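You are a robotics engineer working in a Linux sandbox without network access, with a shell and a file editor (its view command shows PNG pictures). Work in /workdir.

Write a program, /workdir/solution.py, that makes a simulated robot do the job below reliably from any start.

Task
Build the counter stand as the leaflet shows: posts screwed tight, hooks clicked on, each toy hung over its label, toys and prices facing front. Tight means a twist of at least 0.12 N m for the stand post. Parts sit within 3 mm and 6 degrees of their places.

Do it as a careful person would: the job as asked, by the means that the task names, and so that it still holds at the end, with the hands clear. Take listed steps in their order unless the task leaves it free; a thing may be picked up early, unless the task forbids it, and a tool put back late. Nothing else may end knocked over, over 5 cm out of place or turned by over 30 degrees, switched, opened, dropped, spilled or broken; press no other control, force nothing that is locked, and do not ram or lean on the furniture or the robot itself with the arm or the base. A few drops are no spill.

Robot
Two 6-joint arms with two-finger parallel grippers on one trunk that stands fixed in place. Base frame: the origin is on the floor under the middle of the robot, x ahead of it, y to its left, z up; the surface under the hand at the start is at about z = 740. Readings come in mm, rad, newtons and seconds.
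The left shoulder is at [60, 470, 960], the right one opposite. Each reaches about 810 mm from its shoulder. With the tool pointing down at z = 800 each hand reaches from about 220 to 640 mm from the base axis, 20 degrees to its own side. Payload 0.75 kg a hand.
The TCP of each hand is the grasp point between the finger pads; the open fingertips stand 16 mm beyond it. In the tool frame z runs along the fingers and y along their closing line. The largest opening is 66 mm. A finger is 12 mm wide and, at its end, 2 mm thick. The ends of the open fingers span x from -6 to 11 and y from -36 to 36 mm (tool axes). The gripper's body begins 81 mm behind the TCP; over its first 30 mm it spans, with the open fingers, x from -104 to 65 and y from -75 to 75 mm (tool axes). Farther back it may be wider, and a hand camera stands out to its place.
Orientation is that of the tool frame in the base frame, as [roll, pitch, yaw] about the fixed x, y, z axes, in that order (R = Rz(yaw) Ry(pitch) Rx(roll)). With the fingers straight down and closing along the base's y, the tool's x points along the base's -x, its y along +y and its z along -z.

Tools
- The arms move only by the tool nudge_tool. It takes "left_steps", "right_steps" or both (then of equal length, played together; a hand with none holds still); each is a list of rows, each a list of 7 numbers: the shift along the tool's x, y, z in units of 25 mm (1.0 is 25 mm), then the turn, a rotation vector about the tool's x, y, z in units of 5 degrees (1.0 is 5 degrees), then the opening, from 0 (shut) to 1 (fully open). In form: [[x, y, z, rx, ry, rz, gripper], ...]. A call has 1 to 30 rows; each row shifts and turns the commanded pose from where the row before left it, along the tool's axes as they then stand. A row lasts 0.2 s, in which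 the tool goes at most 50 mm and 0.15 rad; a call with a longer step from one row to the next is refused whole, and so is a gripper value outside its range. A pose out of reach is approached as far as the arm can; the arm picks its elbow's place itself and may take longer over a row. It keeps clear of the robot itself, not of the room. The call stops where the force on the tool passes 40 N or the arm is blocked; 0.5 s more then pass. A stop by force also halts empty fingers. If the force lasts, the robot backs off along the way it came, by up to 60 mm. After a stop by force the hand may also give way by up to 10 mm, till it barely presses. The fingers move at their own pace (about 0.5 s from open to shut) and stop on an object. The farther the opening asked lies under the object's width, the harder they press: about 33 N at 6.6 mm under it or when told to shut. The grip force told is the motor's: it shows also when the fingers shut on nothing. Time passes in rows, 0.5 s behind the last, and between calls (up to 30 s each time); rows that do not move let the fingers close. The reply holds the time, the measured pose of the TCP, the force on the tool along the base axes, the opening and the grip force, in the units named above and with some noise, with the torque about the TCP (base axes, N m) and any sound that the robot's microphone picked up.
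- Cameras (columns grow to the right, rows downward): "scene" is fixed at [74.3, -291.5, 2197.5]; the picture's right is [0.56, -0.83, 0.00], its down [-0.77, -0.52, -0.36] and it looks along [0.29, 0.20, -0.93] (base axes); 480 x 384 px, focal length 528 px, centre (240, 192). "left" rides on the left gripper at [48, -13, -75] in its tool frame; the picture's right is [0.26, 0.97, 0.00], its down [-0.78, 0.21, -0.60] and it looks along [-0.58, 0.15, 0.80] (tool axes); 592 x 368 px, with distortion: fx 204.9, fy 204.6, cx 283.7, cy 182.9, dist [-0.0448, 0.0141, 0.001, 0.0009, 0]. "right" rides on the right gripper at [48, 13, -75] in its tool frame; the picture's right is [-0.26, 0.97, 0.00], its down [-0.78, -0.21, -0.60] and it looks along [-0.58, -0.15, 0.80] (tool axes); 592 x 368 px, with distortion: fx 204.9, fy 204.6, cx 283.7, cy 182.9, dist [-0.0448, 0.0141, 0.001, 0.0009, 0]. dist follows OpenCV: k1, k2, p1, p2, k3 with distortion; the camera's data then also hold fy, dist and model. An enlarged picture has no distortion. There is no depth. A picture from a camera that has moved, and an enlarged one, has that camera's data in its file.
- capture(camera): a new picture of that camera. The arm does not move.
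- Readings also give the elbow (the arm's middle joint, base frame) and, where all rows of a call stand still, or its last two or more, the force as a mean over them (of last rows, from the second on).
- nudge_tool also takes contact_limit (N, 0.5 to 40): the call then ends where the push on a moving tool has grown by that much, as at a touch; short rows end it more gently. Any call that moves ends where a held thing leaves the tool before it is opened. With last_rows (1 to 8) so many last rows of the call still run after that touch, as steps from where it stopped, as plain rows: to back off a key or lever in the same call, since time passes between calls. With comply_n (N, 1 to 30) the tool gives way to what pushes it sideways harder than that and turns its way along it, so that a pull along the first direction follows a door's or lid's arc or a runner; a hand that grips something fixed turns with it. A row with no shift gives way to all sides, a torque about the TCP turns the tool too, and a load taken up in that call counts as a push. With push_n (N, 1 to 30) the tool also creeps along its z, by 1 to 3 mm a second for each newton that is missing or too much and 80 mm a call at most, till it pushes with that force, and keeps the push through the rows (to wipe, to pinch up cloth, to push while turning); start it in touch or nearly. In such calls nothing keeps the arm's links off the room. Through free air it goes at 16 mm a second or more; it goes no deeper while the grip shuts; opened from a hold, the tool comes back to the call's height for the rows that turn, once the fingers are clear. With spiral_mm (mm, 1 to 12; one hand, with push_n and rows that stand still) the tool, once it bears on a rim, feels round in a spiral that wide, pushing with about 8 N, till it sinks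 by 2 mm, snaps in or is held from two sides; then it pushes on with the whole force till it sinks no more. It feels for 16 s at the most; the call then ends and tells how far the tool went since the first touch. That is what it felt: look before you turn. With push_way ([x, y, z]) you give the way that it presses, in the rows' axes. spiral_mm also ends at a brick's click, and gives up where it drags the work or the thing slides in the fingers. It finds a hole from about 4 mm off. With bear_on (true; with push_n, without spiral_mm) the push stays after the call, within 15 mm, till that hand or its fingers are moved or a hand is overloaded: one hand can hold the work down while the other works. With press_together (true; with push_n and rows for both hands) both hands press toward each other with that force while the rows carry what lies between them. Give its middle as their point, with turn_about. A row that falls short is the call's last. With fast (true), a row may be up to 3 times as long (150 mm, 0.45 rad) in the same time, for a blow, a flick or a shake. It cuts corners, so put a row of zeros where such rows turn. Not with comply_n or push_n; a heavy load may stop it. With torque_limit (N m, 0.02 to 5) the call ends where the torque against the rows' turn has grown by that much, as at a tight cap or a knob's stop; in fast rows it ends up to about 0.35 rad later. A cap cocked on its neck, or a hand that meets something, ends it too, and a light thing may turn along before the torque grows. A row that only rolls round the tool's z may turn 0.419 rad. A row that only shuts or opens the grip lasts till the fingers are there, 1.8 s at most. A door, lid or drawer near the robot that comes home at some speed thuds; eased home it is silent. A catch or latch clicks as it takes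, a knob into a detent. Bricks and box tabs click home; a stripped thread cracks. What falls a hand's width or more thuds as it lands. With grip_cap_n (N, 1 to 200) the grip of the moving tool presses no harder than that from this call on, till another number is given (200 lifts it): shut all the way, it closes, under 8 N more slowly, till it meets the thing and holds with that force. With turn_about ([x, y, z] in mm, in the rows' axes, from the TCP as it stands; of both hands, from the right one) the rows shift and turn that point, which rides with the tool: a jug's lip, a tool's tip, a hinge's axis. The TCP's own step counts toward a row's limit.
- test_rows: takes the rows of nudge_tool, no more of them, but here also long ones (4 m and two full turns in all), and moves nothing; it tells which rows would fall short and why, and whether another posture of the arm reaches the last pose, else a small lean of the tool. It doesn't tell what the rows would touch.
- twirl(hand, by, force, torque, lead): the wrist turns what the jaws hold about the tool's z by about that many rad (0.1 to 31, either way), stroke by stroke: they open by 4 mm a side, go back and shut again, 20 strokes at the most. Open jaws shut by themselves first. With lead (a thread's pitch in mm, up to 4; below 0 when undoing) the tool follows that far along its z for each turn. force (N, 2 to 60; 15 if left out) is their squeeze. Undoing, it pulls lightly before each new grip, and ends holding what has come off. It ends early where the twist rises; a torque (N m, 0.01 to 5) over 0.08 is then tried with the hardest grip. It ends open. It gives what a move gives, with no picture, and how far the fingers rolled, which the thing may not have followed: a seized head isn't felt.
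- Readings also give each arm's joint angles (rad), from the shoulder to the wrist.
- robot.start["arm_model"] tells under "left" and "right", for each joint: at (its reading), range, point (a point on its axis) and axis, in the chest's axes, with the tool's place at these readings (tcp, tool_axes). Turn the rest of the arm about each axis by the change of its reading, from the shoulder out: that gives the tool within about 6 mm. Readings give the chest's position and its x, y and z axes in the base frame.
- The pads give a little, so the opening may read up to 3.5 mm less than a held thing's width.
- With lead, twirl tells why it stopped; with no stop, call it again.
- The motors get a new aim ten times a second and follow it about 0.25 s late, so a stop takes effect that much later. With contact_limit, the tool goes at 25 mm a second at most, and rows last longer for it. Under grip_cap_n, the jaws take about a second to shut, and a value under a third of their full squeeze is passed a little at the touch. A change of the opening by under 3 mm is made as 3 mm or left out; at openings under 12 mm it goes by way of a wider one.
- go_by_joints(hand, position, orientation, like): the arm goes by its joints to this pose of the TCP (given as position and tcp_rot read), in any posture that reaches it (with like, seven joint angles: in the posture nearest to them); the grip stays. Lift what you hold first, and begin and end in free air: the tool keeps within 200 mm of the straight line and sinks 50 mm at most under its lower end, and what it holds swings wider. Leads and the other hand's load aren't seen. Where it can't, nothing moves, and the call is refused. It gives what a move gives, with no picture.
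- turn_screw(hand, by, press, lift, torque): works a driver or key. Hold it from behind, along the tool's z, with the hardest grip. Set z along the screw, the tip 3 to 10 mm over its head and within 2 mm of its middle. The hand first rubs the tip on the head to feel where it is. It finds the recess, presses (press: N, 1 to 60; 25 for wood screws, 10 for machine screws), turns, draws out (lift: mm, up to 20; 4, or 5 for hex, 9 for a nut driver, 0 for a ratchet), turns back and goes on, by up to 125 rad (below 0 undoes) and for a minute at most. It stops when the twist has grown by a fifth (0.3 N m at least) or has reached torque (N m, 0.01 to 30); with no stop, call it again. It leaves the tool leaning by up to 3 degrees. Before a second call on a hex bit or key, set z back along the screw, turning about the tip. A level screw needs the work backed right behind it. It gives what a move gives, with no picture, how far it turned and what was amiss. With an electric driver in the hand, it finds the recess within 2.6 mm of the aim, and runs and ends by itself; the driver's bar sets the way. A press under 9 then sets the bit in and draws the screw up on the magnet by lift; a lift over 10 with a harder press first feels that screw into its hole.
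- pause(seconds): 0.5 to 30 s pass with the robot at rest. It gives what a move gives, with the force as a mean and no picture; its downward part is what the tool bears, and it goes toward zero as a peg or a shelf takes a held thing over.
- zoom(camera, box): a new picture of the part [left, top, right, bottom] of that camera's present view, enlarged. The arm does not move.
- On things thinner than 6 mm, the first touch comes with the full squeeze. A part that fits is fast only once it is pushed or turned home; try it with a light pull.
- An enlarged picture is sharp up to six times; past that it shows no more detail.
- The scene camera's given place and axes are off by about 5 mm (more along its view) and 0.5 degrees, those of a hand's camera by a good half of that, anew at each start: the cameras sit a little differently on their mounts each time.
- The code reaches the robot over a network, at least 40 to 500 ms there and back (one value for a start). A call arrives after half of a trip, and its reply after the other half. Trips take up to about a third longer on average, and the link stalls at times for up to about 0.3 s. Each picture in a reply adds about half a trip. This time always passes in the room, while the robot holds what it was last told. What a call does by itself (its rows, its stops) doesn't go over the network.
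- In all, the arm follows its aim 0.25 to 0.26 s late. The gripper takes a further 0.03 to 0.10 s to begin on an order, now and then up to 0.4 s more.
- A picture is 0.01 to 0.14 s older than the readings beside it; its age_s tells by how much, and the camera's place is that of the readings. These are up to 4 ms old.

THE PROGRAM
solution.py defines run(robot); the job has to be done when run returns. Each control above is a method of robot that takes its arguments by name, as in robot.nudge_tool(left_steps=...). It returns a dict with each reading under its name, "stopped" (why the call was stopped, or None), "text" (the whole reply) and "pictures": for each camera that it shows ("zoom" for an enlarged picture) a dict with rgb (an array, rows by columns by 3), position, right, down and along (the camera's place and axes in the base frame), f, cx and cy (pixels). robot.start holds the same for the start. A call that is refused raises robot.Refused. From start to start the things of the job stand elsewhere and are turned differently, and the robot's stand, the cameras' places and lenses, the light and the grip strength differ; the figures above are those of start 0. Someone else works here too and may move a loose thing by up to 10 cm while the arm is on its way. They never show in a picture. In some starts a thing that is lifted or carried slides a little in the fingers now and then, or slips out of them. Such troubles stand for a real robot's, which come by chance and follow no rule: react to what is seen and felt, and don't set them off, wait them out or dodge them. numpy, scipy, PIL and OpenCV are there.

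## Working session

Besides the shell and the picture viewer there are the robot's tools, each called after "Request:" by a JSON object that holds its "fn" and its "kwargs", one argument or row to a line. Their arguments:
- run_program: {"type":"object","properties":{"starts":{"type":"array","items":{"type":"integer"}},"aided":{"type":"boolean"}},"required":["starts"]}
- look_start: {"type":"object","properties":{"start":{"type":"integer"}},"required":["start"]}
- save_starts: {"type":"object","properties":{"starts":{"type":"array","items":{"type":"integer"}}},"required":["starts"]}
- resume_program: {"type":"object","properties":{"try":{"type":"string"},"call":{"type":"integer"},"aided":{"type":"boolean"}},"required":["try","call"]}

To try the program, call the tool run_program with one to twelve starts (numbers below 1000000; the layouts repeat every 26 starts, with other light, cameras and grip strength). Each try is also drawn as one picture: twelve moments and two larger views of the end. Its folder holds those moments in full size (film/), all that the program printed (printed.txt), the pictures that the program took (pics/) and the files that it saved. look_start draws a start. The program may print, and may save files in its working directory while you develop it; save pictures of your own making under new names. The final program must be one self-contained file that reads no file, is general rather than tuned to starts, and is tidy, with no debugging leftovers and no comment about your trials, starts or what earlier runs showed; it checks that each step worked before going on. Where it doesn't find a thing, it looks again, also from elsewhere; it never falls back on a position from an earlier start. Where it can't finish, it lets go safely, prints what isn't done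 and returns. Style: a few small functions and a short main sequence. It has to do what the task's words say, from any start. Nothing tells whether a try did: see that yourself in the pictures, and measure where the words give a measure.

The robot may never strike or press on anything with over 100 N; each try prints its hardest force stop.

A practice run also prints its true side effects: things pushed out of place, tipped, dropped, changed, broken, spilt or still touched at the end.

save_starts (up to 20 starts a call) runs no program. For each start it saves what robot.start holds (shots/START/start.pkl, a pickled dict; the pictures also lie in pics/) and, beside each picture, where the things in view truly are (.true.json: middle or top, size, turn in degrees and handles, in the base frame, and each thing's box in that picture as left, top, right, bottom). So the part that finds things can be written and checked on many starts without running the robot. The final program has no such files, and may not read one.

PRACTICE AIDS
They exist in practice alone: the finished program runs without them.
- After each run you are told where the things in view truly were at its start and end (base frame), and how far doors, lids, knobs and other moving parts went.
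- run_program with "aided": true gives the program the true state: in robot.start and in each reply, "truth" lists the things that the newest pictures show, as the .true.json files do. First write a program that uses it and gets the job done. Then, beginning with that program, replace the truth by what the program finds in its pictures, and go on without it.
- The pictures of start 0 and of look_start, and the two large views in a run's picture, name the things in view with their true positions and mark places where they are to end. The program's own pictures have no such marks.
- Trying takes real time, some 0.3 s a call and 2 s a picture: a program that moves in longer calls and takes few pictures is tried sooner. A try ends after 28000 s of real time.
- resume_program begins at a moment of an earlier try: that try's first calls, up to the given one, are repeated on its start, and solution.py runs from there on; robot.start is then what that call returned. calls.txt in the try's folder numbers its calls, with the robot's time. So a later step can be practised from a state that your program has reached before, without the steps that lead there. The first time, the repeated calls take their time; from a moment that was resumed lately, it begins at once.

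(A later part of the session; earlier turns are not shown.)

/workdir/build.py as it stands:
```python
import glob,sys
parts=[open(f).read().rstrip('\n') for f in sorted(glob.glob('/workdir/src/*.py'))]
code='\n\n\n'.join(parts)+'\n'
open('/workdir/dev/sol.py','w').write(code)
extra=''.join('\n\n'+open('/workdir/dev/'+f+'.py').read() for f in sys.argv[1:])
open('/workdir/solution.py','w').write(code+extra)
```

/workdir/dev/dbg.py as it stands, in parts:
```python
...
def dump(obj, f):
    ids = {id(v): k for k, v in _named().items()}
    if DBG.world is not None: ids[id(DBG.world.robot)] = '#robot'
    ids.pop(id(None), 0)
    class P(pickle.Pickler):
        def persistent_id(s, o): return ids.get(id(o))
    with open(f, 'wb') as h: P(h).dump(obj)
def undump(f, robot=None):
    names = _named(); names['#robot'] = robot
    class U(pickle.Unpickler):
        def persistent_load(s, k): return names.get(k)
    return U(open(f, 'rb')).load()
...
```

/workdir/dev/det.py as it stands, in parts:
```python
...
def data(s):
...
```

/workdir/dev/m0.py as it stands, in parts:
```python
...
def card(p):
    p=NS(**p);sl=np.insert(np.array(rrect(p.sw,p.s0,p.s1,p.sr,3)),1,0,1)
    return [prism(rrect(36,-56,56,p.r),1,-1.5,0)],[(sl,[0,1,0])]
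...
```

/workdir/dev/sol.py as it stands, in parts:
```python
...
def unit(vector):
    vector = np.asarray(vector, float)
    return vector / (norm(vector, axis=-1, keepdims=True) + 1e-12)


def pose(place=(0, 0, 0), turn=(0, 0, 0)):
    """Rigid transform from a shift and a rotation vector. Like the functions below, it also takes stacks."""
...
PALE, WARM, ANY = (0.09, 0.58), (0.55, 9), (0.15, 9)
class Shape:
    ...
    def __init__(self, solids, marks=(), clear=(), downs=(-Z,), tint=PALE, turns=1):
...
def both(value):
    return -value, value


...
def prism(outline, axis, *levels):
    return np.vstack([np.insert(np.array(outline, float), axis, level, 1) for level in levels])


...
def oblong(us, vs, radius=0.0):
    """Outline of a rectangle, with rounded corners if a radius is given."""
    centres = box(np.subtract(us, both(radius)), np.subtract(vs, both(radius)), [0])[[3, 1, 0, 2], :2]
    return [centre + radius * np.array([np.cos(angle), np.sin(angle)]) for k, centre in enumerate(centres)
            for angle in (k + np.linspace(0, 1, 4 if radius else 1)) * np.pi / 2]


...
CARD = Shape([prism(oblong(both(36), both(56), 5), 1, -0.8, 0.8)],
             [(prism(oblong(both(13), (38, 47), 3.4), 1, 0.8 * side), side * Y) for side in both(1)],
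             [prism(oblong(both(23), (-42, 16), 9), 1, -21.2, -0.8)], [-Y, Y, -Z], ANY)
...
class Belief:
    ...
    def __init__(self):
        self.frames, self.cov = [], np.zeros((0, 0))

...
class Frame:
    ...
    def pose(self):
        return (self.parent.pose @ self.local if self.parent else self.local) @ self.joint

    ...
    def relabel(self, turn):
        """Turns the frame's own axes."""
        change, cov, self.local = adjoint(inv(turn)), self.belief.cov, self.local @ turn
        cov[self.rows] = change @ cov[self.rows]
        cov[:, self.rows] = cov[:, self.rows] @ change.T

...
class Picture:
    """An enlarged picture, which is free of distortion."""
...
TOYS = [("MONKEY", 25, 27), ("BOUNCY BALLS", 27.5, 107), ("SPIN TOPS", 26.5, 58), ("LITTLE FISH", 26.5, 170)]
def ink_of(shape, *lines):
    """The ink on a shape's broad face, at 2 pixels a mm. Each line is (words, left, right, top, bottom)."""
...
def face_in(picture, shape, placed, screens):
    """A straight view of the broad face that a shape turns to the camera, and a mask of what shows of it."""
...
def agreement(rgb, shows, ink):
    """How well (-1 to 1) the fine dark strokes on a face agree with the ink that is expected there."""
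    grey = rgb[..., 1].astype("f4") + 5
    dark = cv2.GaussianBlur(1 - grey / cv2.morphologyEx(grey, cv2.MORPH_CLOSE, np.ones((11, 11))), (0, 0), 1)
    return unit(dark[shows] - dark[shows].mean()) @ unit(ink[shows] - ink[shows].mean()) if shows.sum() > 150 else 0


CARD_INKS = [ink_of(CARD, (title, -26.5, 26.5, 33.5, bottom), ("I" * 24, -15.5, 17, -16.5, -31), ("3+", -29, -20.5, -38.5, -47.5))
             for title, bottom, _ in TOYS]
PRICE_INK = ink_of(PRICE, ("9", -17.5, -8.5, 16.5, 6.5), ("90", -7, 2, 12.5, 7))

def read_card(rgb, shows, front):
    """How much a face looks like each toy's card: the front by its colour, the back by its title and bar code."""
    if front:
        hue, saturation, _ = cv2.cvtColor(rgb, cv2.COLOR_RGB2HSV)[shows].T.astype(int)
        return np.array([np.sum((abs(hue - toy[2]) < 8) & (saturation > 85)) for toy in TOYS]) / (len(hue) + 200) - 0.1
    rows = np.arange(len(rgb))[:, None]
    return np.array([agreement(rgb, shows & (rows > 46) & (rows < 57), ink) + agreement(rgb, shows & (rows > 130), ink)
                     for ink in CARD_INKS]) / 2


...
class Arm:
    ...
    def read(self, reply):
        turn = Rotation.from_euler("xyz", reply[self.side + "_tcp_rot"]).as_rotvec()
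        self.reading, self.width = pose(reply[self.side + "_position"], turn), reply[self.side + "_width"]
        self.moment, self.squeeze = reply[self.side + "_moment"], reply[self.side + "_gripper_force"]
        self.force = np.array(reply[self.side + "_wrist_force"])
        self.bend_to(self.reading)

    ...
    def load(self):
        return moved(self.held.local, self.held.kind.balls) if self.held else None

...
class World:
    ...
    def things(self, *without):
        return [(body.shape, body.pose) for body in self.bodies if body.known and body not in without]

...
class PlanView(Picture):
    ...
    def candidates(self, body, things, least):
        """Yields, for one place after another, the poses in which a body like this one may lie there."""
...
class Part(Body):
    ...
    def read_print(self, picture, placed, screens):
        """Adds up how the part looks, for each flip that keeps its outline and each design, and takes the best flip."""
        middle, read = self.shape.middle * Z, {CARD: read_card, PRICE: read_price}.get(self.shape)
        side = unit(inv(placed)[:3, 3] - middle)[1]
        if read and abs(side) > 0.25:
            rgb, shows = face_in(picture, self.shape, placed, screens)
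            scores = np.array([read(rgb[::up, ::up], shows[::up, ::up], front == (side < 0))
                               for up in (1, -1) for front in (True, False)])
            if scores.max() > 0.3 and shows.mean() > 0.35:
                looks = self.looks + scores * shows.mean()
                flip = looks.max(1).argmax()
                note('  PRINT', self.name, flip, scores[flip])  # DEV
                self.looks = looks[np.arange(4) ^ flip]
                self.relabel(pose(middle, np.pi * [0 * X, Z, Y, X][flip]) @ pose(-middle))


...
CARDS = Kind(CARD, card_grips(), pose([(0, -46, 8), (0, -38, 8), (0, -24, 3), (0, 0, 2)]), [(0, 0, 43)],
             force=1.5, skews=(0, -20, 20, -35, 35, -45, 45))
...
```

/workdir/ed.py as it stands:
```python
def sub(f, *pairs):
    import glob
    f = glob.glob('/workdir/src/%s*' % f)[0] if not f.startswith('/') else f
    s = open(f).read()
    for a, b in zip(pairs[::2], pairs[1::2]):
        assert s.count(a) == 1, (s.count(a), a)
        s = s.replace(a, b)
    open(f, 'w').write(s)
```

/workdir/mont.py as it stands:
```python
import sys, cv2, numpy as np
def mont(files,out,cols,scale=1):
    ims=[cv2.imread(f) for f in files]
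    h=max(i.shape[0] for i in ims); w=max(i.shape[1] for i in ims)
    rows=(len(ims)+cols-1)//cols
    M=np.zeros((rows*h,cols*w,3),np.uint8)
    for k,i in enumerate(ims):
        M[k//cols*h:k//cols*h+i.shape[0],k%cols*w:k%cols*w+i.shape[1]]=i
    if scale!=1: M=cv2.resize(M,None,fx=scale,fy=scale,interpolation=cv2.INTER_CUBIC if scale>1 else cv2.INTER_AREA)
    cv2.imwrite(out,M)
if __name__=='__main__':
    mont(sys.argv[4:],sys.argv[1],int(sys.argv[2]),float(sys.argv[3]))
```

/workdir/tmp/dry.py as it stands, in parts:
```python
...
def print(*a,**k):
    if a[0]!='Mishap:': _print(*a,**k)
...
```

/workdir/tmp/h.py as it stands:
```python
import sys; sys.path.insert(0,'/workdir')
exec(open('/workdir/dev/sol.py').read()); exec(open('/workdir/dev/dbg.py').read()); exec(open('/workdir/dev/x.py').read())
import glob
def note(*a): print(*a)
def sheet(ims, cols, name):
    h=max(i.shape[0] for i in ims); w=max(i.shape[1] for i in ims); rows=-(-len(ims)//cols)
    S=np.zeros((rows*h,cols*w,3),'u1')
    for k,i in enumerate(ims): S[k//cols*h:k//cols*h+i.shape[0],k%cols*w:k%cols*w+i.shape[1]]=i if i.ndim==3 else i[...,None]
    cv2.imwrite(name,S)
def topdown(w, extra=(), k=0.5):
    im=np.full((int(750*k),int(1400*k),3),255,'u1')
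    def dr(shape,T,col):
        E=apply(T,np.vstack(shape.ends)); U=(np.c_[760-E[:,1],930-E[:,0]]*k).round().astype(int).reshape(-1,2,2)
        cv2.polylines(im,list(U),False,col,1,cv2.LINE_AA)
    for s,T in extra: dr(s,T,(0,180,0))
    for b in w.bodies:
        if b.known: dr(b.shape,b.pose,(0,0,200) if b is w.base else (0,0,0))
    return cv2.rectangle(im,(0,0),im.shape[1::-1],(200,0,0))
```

View /workdir/tmp/m.png

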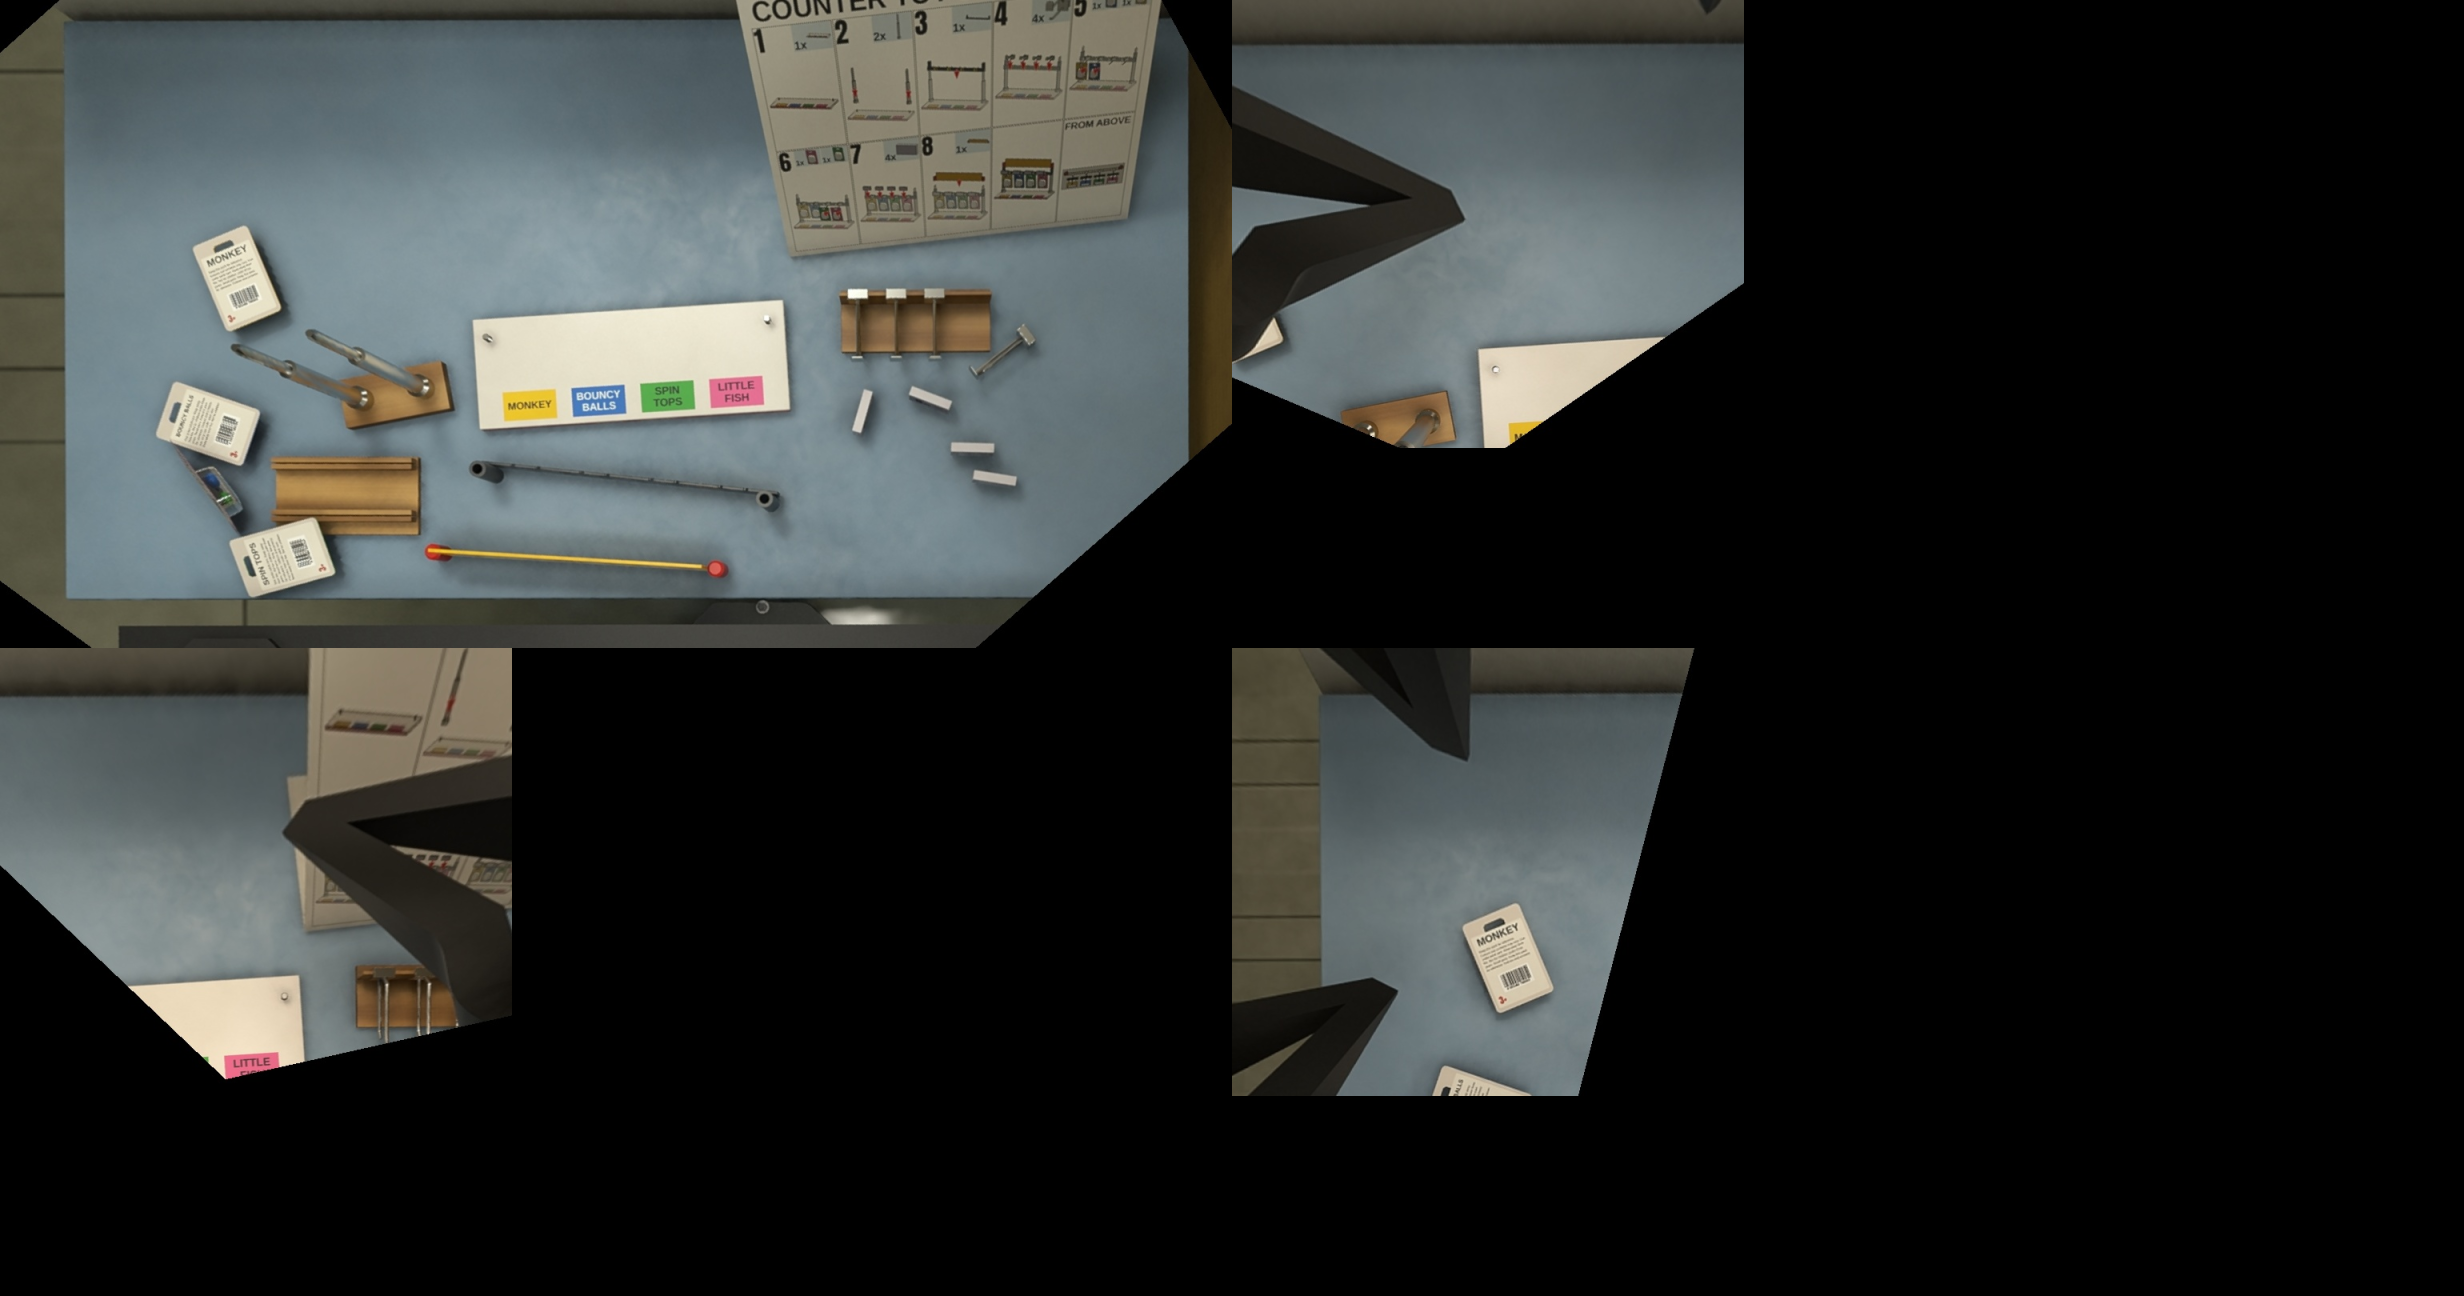

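```bash
cd /workdir && python - <<'E'
from ed import sub
sub('20','''[prism(oblong(both(23), (-42, 16), 9), 1, -21.2, -0.8)], [-Y, Y, -Z], ANY)''','''[prism(oblong(both(23), (-42, 16), 9), 1, -21.2, -0.8)], [-Y, Y, -Z, (1.7, -1, 0), (-1.7, -1, 0)], ANY)''')
E
python build.py dbg x e1; cat > tmp/t13.py <<'E'
exec(open('/workdir/tmp/h.py').read())
for n in sys.argv[2:]:
    view,w=undump(f'/workdir/runs/{sys.argv[1]}/plan{n}.pkl')
    Picture.__init__(view,{'rgb':view.rgb,'f':view.focal,'cx':view.centre[0]+.5,'cy':view.centre[1]+.5})
    b=[p for p in w.parts if p.kind is CARDS][-1]
    print('==',n,view.stretch)
    t=time.time()
    for k,p in enumerate(view.candidates(b,w.things(),0.4)):
        print('   ',p[0][2,:3])
        if k>7:break
    print(time.time()-t)
E
python tmp/t13.py 039_start66 57 176 182 206 224; python mont.py tmp/m.png 4 0.7 runs/039_start66/plan{176,182,206,224}.jpg; cat src/40*
```

```text
== 57 ((200, -580), (830, 700))
CAND toy card 0.95 [0.95 0.95 0.88 0.89] [425. 550. 757.]
    [ 0.   -1.   -0.01]
CAND toy card 0.93 [0.84 0.78 0.84 0.76] [604. 517. 753.]
    [0. 1. 0.]
CAND toy card 0.82 [0.61 0.54] [266.  35. 793.]
    [-0.   -0.05  1.  ]
CAND toy card 0.81 [0.57 0.58] [275. 188. 793.]
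    [-0.12  0.05  0.99]
CAND toy card 0.81 [0.55 0.51] [491. 427. 795.]
    [ 0.   -0.02  1.  ]
CAND toy card 0.79 [0.65] [269. 129. 794.]
    [-0.   -0.05  1.  ]
CAND toy card 0.75 [0.58 0.55] [247.  99. 794.]
    [-0.01  0.05  1.  ]
CAND toy card 0.74 [0.63 0.55] [239. -22. 800.]
    [-0.22  0.05  0.98]
CAND toy card 0.73 [0.72 0.75 0.74 0.69] [263. 458. 759.]
    [-0.15  0.99 -0.04]
7.8855249881744385
== 176 (array([167.5,  30. ]), array([547.5, 410. ]))
3.2678022384643555
== 182 (array([ 167.5, -290. ]), array([547.5,  90. ]))
CAND toy card 0.6 [0.51 0.51 0.16] [ 205. -108.  758.]
    [-0.82  0.58  0.01]
CAND toy card 0.57 [0.43] [ 227. -132.  790.]
    [-0.01  0.04  1.  ]
CAND toy card 0.56 [0.42 0.4  0.15] [197. -37. 755.]
    [0.68 0.73 0.02]
CAND toy card 0.51 [0.43 0.42] [ 492. -277.  763.]
    [-0.81  0.58  0.  ]
CAND toy card 0.47 [0.36] [226.  -1. 788.]
4.904881238937378
== 206 (array([167.5, 350. ]), array([547.5, 730. ]))
CAND toy card 0.66 [0.64 0.58] [349. 540. 767.]
    [-0.87  0.5   0.  ]
CAND toy card 0.45 [0.29 0.32] [292. 546. 799.]
3.7564587593078613
== 224 (array([ 167.5, -610. ]), array([ 547.5, -230. ]))
CAND toy card 0.62 [0.5  0.5  0.46] [ 207. -449.  770.]
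    [ 0.8   0.55 -0.26]
CAND toy card 0.51 [0.45 0.45 0.41] [ 206. -378.  758.]
    [-0.81  0.58 -0.05]
CAND toy card 0.48 [0.51] [ 228. -467.  795.]
    [-0.    0.05  1.  ]
CAND toy card 0.47 [0.36] [ 206. -412.  802.]
CAND toy card 0.42 [0.33] [ 185. -419.  801.]
4.131206035614014
# ------------------------------------------------------------------------------------- fitting outlines to pictures

DIRECTIONS = 8
LIGHT = ((np.arange(256) / 255) ** 2.2).astype("f4")


def camera_pose(data):
    left, _, right = np.linalg.svd(np.array([data["right"], data["down"], data["along"]]).T)
    return np.r_[np.c_[left @ right, data["position"]], [[0, 0, 0, 1]]]


def edge_maps(rgb):
    """For each of some directions, how surely (0 to 255) an edge runs that way near each pixel."""
    tone = cv2.GaussianBlur(np.sqrt(rgb.astype("f4") + 10) * 20, (0, 0), 0.9)
    dx, dy = cv2.Sobel(tone, -1, 1, 0, scale=1 / 8), cv2.Sobel(tone, -1, 0, 1, scale=1 / 8)
    xx, xy, yy = (cv2.transform(product, np.ones((1, 3))) for product in (dx * dx, dx * dy, dy * dy))
    sure, maps = 255 * (xx + yy) / (xx + yy + 9), []
    for angle in np.arange(DIRECTIONS, dtype="f4") * np.pi / DIRECTIONS:
        share = (xx * np.sin(angle) ** 2 - xy * np.sin(2 * angle) + yy * np.cos(angle) ** 2) / (xx + yy + 1e-3)
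        response = (sure * np.square(np.square(share))).astype("u1")
        maps.append(cv2.GaussianBlur(cv2.dilate(response, np.ones((3, 3), "u1")), (0, 0), 1))
    return np.array(maps)


def windows_on(maps, reach):
    """For each pixel of the edge maps, and for some beyond their border, the square that reaches so far round it."""
    side = 2 * reach + 1
    return sliding_window_view(np.pad(maps, [(0, 0), (side, side), (side, side)], "edge"), (side, side), axis=(1, 2))


@dataclass
class Fit:
    """A pose in the camera, the share of the outline that shows there, and the pose's information matrix."""
    pose: np.ndarray
    share: float
    weight: np.ndarray
    surprise: float
    merit: float


class Picture:
    """An enlarged picture, which is free of distortion."""

    def __init__(self, data):
        self.rgb, self.focal, self.centre = data["rgb"], data["f"], np.array([data["cx"], data["cy"]]) - 0.5
        self.size = np.array(self.rgb.shape[1::-1])
        self.light, self.maps = cv2.GaussianBlur(LIGHT[self.rgb], (0, 0), 0.6), {}

    def project(self, points):
        return points[..., :2] / points[..., 2:].clip(1) * self.focal + self.centre

    def holds(self, points):
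        pixels = self.project(points)
        return (points[:, 2] > 35) & (pixels > 3).all(1) & (pixels < self.size - 4).all(1)

    def light_at(self, pixels):
        return cv2.remap(self.light, pixels.astype("f4"), None, cv2.INTER_CUBIC, borderMode=cv2.BORDER_REPLICATE)

    def flow(self, placed, points):
        """How the pixels of a body's points move with a twist of the body."""
        seen = apply(placed, points)
        shift = (placed[:2, :3] - (seen[:, :2] / seen[:, 2:])[..., None] * placed[2, :3]) / seen[:, 2:, None]
        return self.focal * np.concatenate([shift, np.cross(points[:, None], shift)], -1)

    def outline(self, shape, placed, screens, count):
        """At most `count` points of a shape's outline that lie in the picture and behind none of the screens."""
        points, ways = shape.outline(inv(placed)[:3, 3], 4 * count)
        kept = np.flatnonzero(self.holds(apply(placed, points)))
        kept = kept[::1 + len(kept) // (2 * count)]
        kept = kept[~hidden(apply(placed, points[kept]), np.zeros(3), screens)]
        kept = kept[np.linspace(0, len(kept) - 1, min(count, len(kept))).astype(int)]
        return points[kept], ways[kept]

    def nearest_edges(self, pixels, normals, reach):
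        """How far along each normal the likeliest edge lies, and how sure (0 to 1) it is."""
        offsets = np.arange(-reach - 1, reach + 1.1, 0.5)
        lanes = [self.light_at((pixels + side * normals[:, ::-1] * [1, -1])[:, None]
                               + normals[:, None] * offsets[:, None]) for side in (-1.5, 0, 1.5)]
        light = sum(lanes) / 3
        slope = norm(light[:, 2:] - light[:, :-2], axis=2)
        before, peak, after = slope[:, :-2], slope[:, 1:-1], slope[:, 2:]
        across = peak - norm(lanes[2] - lanes[0], axis=2)[:, 2:-2] / 3
        contrast = across.clip(0) * 116 / (light[:, 2:-2].mean(2).clip(0) + 0.003) ** 0.545
        sure = ((peak > before) & (peak >= after) & (contrast > 2.5)) * contrast / (contrast + 12)
        best = np.arange(len(pixels)), (sure * np.exp(-(offsets[2:-2] / reach) ** 2)).argmax(1)
        exact = offsets[2:-2] + ((before - after) / np.minimum(before + after - 2 * peak, -1e-6)).clip(-1, 1) / 4
        return exact[best], sure[best]

    def edges(self, scale):
        if scale not in self.maps:
            small = cv2.resize(self.rgb, None, fx=1 / scale, fy=1 / scale, interpolation=cv2.INTER_AREA)
            self.maps[scale] = edge_maps(small)
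        return self.maps[scale]

    def directions(self, placed, points, ways):
        x, y = (self.project(apply(placed, points + ways)) - self.project(apply(placed, points))).T
        return np.rint(np.arctan2(y, x) * DIRECTIONS / np.pi).astype(int) % DIRECTIONS

    def slide(self, windows, scale, placed, *probes):
        """The best (score, pose) that comes of sliding a body about; each probe is some of its points and their maps."""
        scores, reach, placed = 1.0, windows.shape[-1] // 2, placed.copy()
        for points, maps in probes:
            cells = ((self.project(apply(placed, points)) + 0.5) // scale).astype(int) + reach + 1
            columns, rows = cells.clip(0, np.subtract(windows.shape[2:0:-1], 1)).T
            scores *= windows[maps, rows, columns].sum(0, dtype="u2") / np.float32(255 * len(points) + 1)
        _, score, _, spot = cv2.minMaxLoc(scores)
        placed[:2, 3] += (np.array(spot) - reach) * scale * apply(placed, probes[0][0])[:, 2].mean() / self.focal
        return score, placed

    def search(self, shape, placed, cov, screens, count):
        """Tries poses round the given one, each at all shifts near by. Returns (score, pose) of the best few."""
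        points, ways = self.outline(shape, placed, screens, 100)
        if len(points) < 15:
            return []
        flow = self.flow(placed, points)
        warp = flow - flow.mean(0)
        wander = 2 * np.sqrt(np.linalg.eigvalsh(flow.mean(0) @ cov @ flow.mean(0).T)[-1]) + 3
        scale = int(np.clip(max(np.sqrt((warp @ cov * warp).sum() / len(warp)) / 3, wander / 16) + 0.5, 1, 6))
        windows = windows_on(self.edges(scale), min(int(wander / scale) + 1, 24))
        draws = RANDOM.multivariate_normal(np.zeros(6), cov, count, check_valid="ignore")
        tried = placed @ screw(draws * np.linspace(0, 2, count)[:, None] ** 0.5)
        results = [self.slide(windows, scale, trial, (points, self.directions(trial, points, ways))) for trial in tried]
        return self.distinct(results, points, 2 * scale)

    def distinct(self, results, points, apart):
        """The best three of some (score, pose) whose points lie so many pixels apart."""
        results = sorted(results, key=lambda result: -result[0])
        pixels, kept = [self.project(apply(placed, points)) for _, placed in results], []
        for k, (score, _) in enumerate(results):
            if len(kept) < 3 and score > 0.85 * results[0][0] and all(
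                    norm(pixels[k] - pixels[other], axis=1).mean() > apart for other in kept):
                kept.append(k)
        return [results[k] for k in kept]

    def refine(self, shape, placed, expected, cov, screens):
        """Pulls an outline that lies nearly right onto the picture's edges."""
        points, ways = self.outline(shape, placed, screens, 220)
        if len(points) < 25:
            return Fit(placed, 0, 0 * cov, 0, -1)
        stiffness, scale = inv(cov), self.focal / apply(placed, points)[:, 2].mean()
        blur = np.hypot(0.4, 0.15 * scale)
        for reach in (5, 4, 3, 2, 2):
            pixels = self.project(apply(placed, points))
            normals = unit(self.project(apply(placed, points + 0.1 * ways)) - pixels)[:, ::-1] * [1, -1]
            offsets, sure = self.nearest_edges(pixels, normals, reach)
            flow = np.einsum("ij,ijk->ik", normals, self.flow(placed, points))
            error, left = twist_of(inv(expected) @ placed), offsets
            for _ in range(4):
                trust = sure / (1 + (left / max(reach / 3, blur)) ** 2) * 30 / len(points) / blur ** 2
                weight = flow.T * trust @ flow
                step = np.linalg.solve(weight + stiffness, flow.T @ (trust * offsets) - stiffness @ error)
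                left = offsets - flow @ step
            placed = placed @ screw(step)
        error = twist_of(inv(expected) @ placed)
        share = np.mean(np.minimum(3 * sure, 1) / (1 + (left / (2 * blur)) ** 4))
        gaps, surprise = norm(np.diff(pixels, axis=0), axis=1), error @ stiffness @ error
        length = gaps.clip(0, 3 * np.median(gaps)).sum() / (6 * shape.radius * scale)
        return Fit(placed, share, weight, surprise, (share - 0.25) * length - 0.012 * surprise)

    def fit(self, shape, expected, cov, screens):
        """The likeliest pose of a shape, given where it is expected in the camera and how surely."""
        found, corners = [(0, expected)], box(*zip(shape.low, shape.high))
        flow = self.flow(expected, corners[apply(expected, corners)[:, 2] > 35])
        warp = flow - flow.sum(0) / max(len(flow), 1)
        rounds = 1 + np.digitize((warp @ cov * warp).sum() / 8, [4 ** 2, 14 ** 2, 50 ** 2])
        for k in range(rounds):
            found = self.distinct([result for _, placed in found for result in
                                   self.search(shape, placed, cov / 8 ** k, screens, 30 if k else 30 * rounds)],
                                  corners, 3)
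        fits = [self.refine(shape, placed, expected, cov, screens) for _, placed in found + [(0, expected)]]
        return max(fits, key=lambda fit: fit.merit)


def hidden(points, eye, screens, grown=0.8):
    """Which points lie behind one of the screens (shape, pose) for the eye."""
    result = np.zeros(len(points), bool)
    rays = unit(points - eye)
    for shape, placed in screens:
        middle = apply(placed, shape.middle) - eye
        near = ~result & (middle @ middle - (rays @ middle).clip(0) ** 2 < (shape.radius + grown) ** 2)
        if near.any():
            back = inv(placed)
            result[near] = shape.hides(apply(back, points[near]), apply(back, eye), grown)
    return result
```

View /workdir/tmp/m.png

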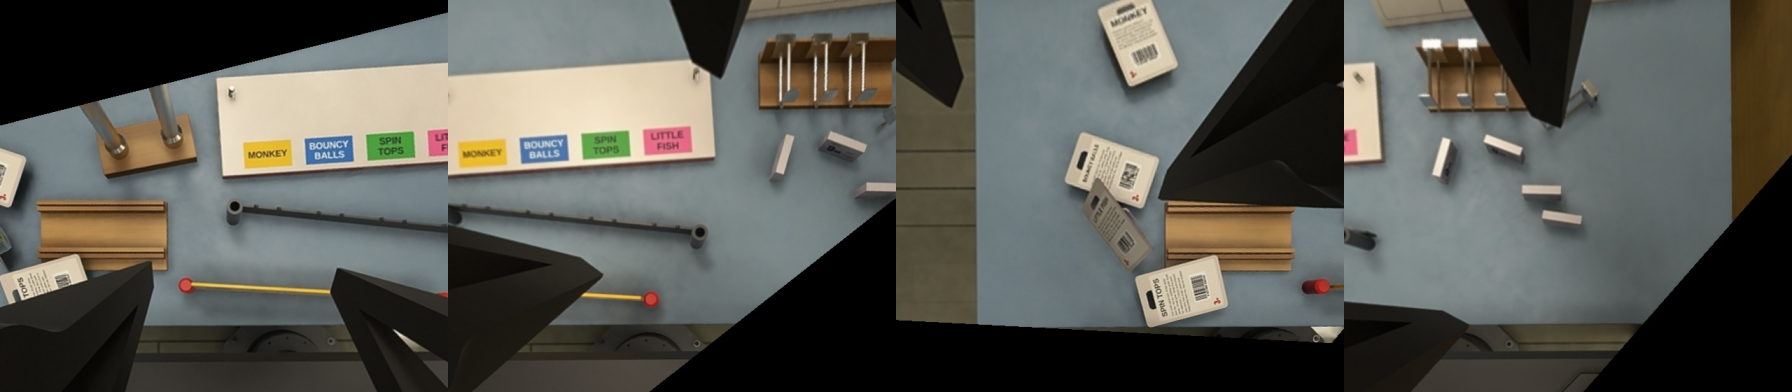

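```bash
cd /workdir && ls runs | cut -c1-3 | uniq | tail -12 | tr '\n' ' '; cat > tmp/t14.py <<'E'
exec(open('/workdir/tmp/h.py').read())
ims=[];data=[]
for f in sorted(glob.glob('/workdir/runs/03[3-9]*/fits/*toy_card.pkl')):
    try: d=undump(f)
    except Exception as e: continue
    fit=d['fit']
    if fit.share<0.5 or fit.surprise>30: continue
    pic=Picture(d['data']); side=unit(inv(fit.pose)[:3,3])[1]
    if abs(side)<.25: continue
    rgb,shows=face_in(pic,CARD,fit.pose,[s for s in d['screens'] if s[0] is not None])
    if shows.mean()<.35: continue
    data.append((f,rgb,shows))
pickle.dump(data,open('/workdir/tmp/faces.pkl','wb'))
print(len(data))
rows=[]
for f,rgb,shows in data:
    h,s,v=cv2.cvtColor(rgb,cv2.COLOR_RGB2HSV)[shows].T
    rows.append((np.median(s),np.median(h[s>=np.median(s)]),f,rgb*shows[...,None]))
rows.sort(key=lambda r:-r[0])
for s,h,f,im in rows[:72]:
    im=im[...,::-1].copy(); cv2.putText(im,'s%d h%d'%(s,h),(2,14),0,.5,(0,255,255),1); ims.append(im)
sheet(ims,12,'/workdir/tmp/m.png')
E
python tmp/t14.py
```

```text
028 029 030 031 032 033 034 035 036 037 038 039 295
```

View /workdir/tmp/m.png

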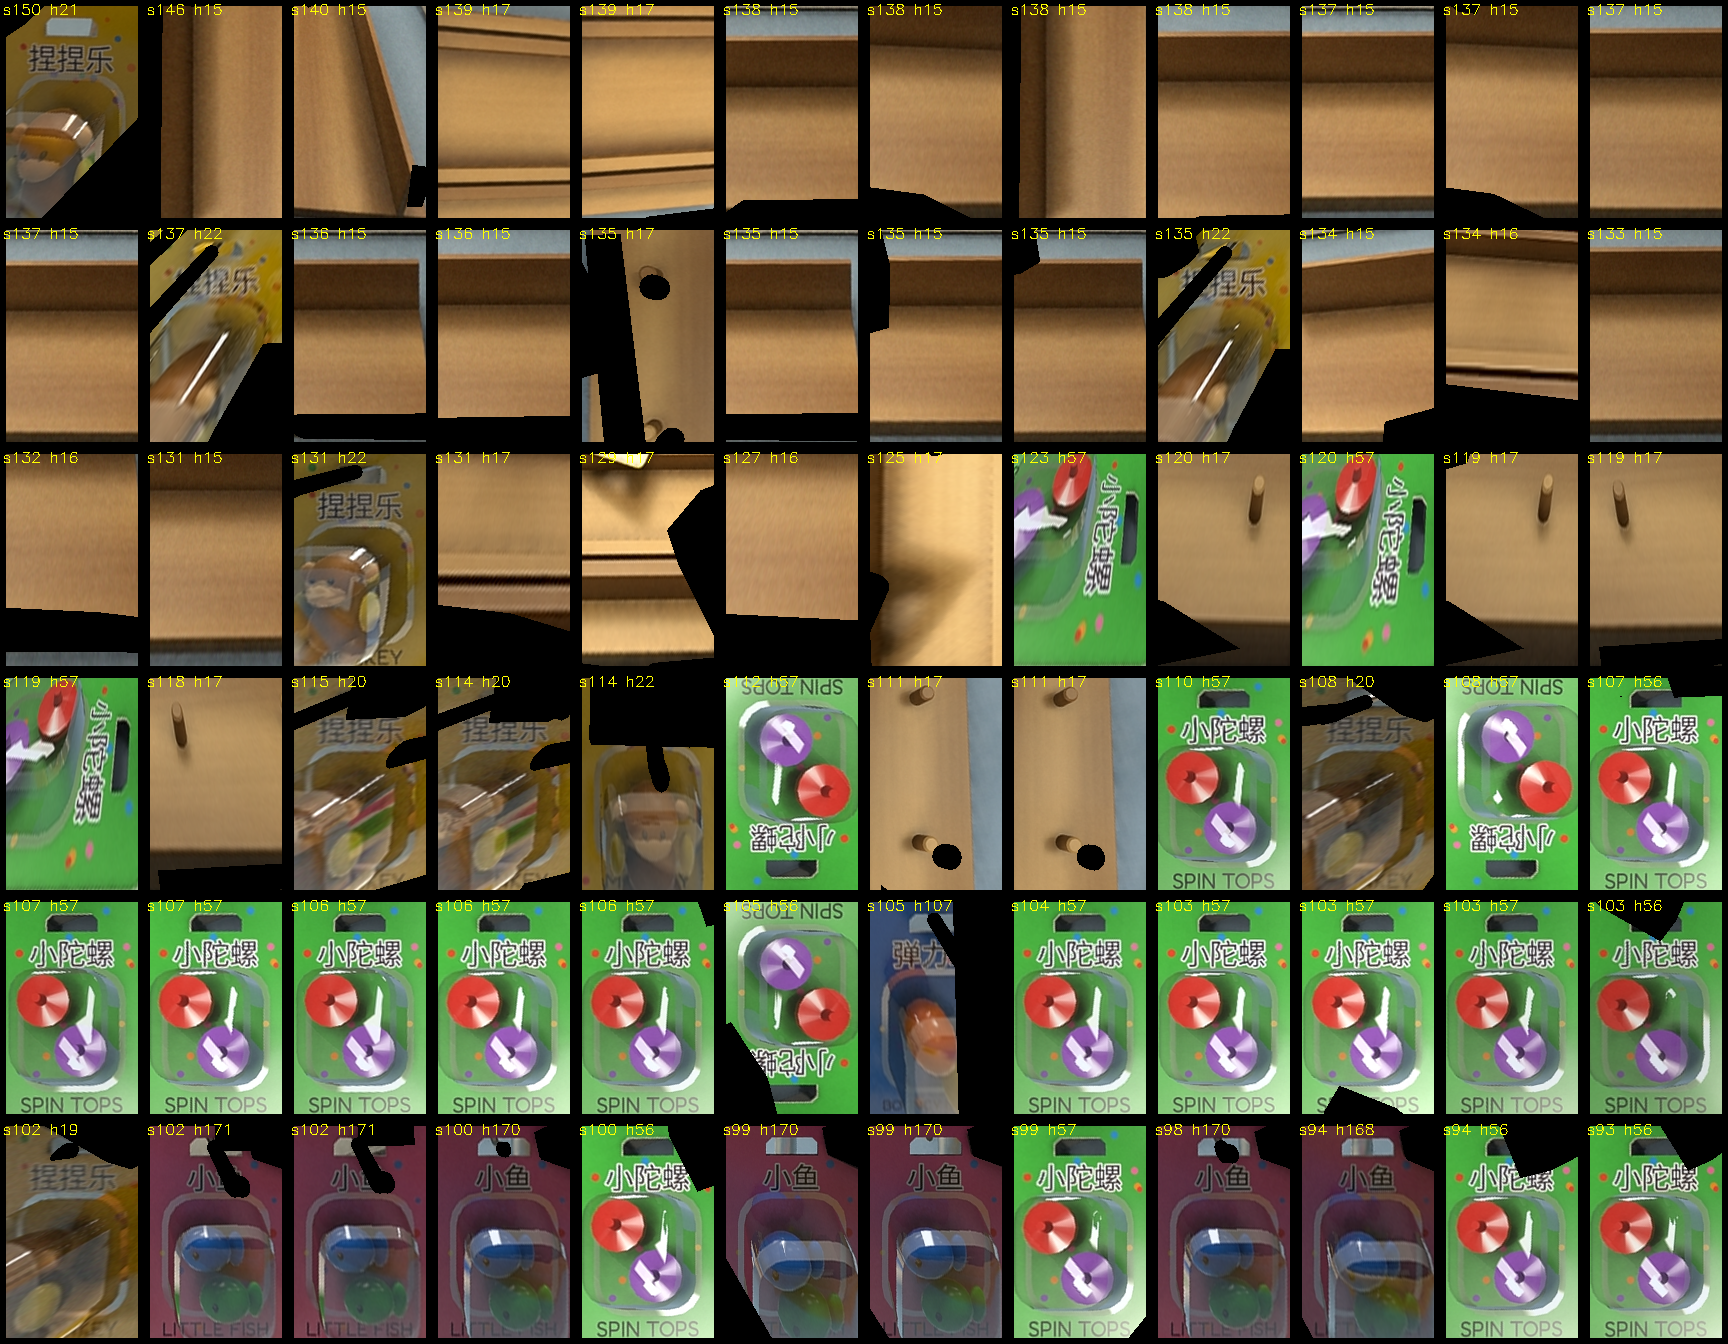

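```bash
cd /workdir && python - <<'E'
from ed import sub
sub('45','''    """How much a face looks like each toy's card: the front by its colour, the back by its title and bar code."""
    if front:
        hue, saturation, _ = cv2.cvtColor(rgb, cv2.COLOR_RGB2HSV)[shows].T.astype(int)
        return np.array([np.sum((abs(hue - toy[2]) < 8) & (saturation > 85)) for toy in TOYS]) / (len(hue) + 200) - 0.1
    rows = np.arange(len(rgb))[:, None]
    return np.array([agreement(rgb, shows & (rows > 46) & (rows < 57), ink) + agreement(rgb, shows & (rows > 130), ink)
                     for ink in CARD_INKS]) / 2
''','''    """How much a face looks like each toy's card.

    The front is known by its colour, which is plainest above the blister, and the back by its title and bar code.
    """
    hue, saturation, _ = cv2.cvtColor(rgb, cv2.COLOR_RGB2HSV)[shows].T.astype(int)
    rows, coloured = np.indices(shows.shape)[0], saturation > 85
    if front:
        hits, top = np.array([coloured & (abs(hue - toy[2]) < 9) for toy in TOYS]), rows[shows] < 80
        return hits @ (1 + 2 * (top - top.mean())) / len(hue)
    title, bar_code = shows & (rows > 46) & (rows < 57), shows & (rows > 130)
    scores = np.array([agreement(rgb, title, ink) + agreement(rgb, bar_code, ink) for ink in CARD_INKS])
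    return scores / 2 - coloured.mean()
''')
sub('70','''        if read and abs(side) > 0.25:
            rgb, shows = face_in(picture, self.shape, placed, screens)
            scores = np.array([read(rgb[::up, ::up], shows[::up, ::up], front == (side < 0))
                               for up in (1, -1) for front in (True, False)])
            if scores.max() > 0.3 and shows.mean() > 0.35:
                looks = self.looks + scores * shows.mean()
                flip = looks.max(1).argmax()
                note('  PRINT', self.name, flip, scores[flip])  # DEV
                self.looks = looks[np.arange(4) ^ flip]
                self.relabel(pose(middle, np.pi * [0 * X, Z, Y, X][flip]) @ pose(-middle))
''','''        if not read or abs(side) < 0.25 or self.done:
            return
        rgb, shows = face_in(picture, self.shape, placed, screens)
        if shows.mean() < 0.35:
            return
        scores = np.array([read(rgb[::up, ::up], shows[::up, ::up], front == (side < 0))
                           for up in (1, -1) for front in (True, False)])
        if scores.max() > 0.3:
            looks = self.looks + scores * shows.mean()
            flip = looks.max(1).argmax()
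            note('  PRINT', self.name, flip, scores[flip], scores.max(1))  # DEV
            self.looks = looks[np.arange(4) ^ flip]
            self.relabel(pose(middle, np.pi * [0 * X, Z, Y, X][flip]) @ pose(-middle))
''')
E
python build.py dbg x e1; cat > tmp/t15.py <<'E'
exec(open('/workdir/tmp/h.py').read())
data=pickle.load(open('/workdir/tmp/faces.pkl','rb')); rows=[]
for f,rgb,shows in data:
    sc=np.array([read_card(rgb[::up, ::up], shows[::up, ::up], front) for up in (1, -1) for front in (True, False)])
    k,t=np.unravel_index(sc.argmax(),sc.shape); up=1 if k<2 else -1
    im=(rgb*shows[...,None])[::up,::up,::-1].copy()
    cv2.putText(im,'%s%s %.2f %.2f'%('FB'[k%2],'ybgp'[t],sc.max(),np.sort(sc.max(1))[-2]),(2,100),0,.55,(0,0,255),2)
    rows.append((k%2,sc.max(),im))
F=sorted([r for r in rows if r[0]==0 and r[1]>.12],key=lambda r:-r[1]); B=sorted([r for r in rows if r[0]==1 and r[1]>.15],key=lambda r:r[1])
print(len(F),len(B))
sheet([r[2] for r in F[-48:]+B[:24]],12,'/workdir/tmp/m.png')
E
python tmp/t15.py
```

```text
65 190
```

View /workdir/tmp/m.png

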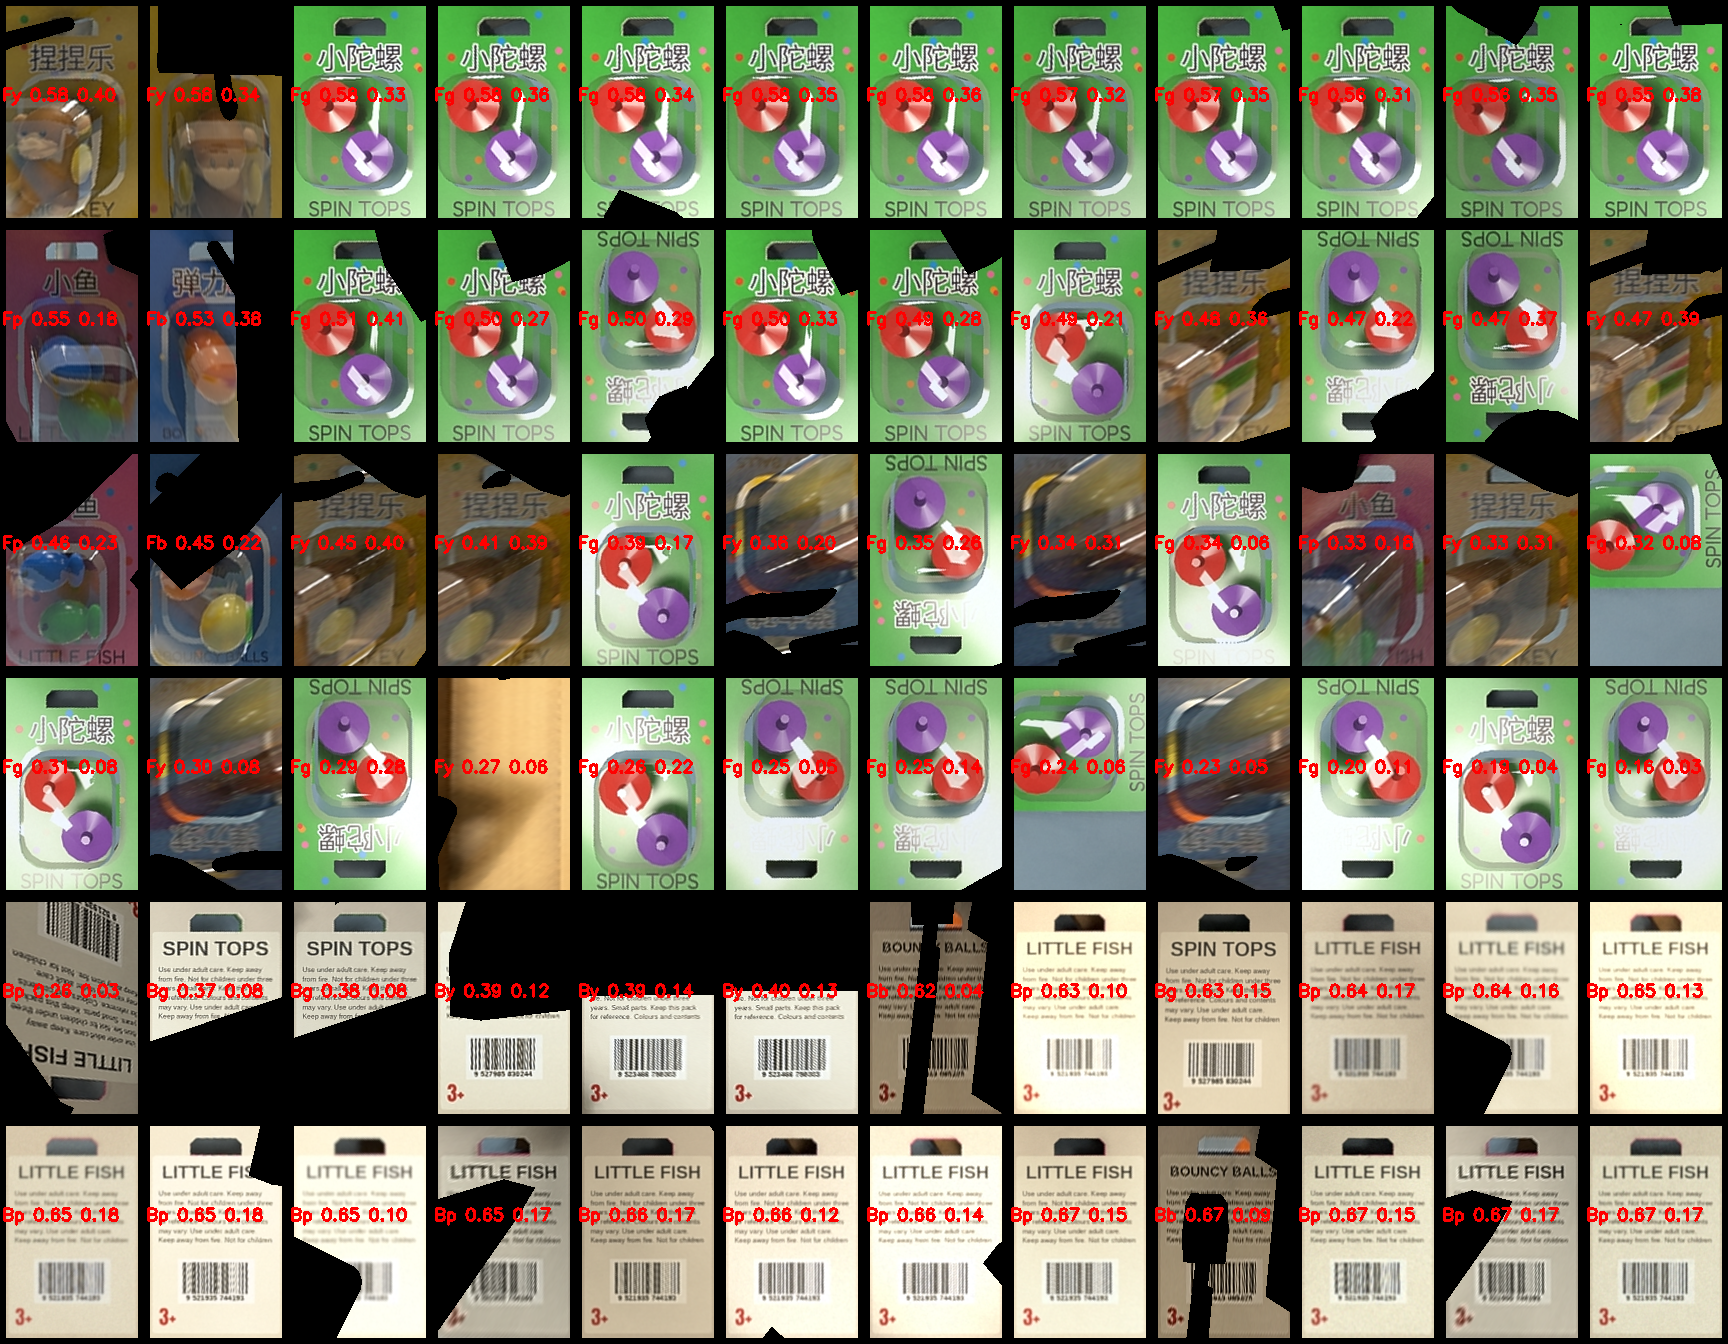

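```bash
cd /workdir && python - <<'E'
from ed import sub
sub('45','''    """How much a face looks like each toy's card.

    The front is known by its colour, which is plainest above the blister, and the back by its title and bar code.
    """
    hue, saturation, _ = cv2.cvtColor(rgb, cv2.COLOR_RGB2HSV)[shows].T.astype(int)
    rows, coloured = np.indices(shows.shape)[0], saturation > 85
    if front:
        hits, top = np.array([coloured & (abs(hue - toy[2]) < 9) for toy in TOYS]), rows[shows] < 80
        return hits @ (1 + 2 * (top - top.mean())) / len(hue)
''','''    """How much a face looks like each toy's card: the front by its colour, the back by its title and bar code."""
    hue, saturation, _ = cv2.cvtColor(rgb, cv2.COLOR_RGB2HSV)[shows].T.astype(int)
    rows, coloured = np.arange(len(rgb))[:, None], saturation > 85
    if front:
        shares = np.array([np.mean(coloured & (abs(hue - toy[2]) < 8)) for toy in TOYS])
        return np.sqrt(shares) * (0.4 + agreement(rgb, shows, FRONT_INK))
''','''PRICE_INK =''','''FRONT_INK = cv2.blur(ink_of(CARD, ("###", -21, 21, 35, 21), ("I" * 20, -24, 24, -46, -53)), (9, 5))
PRICE_INK =''')
E
python build.py dbg x e1; python tmp/t15.py
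```

```text
67 190
```

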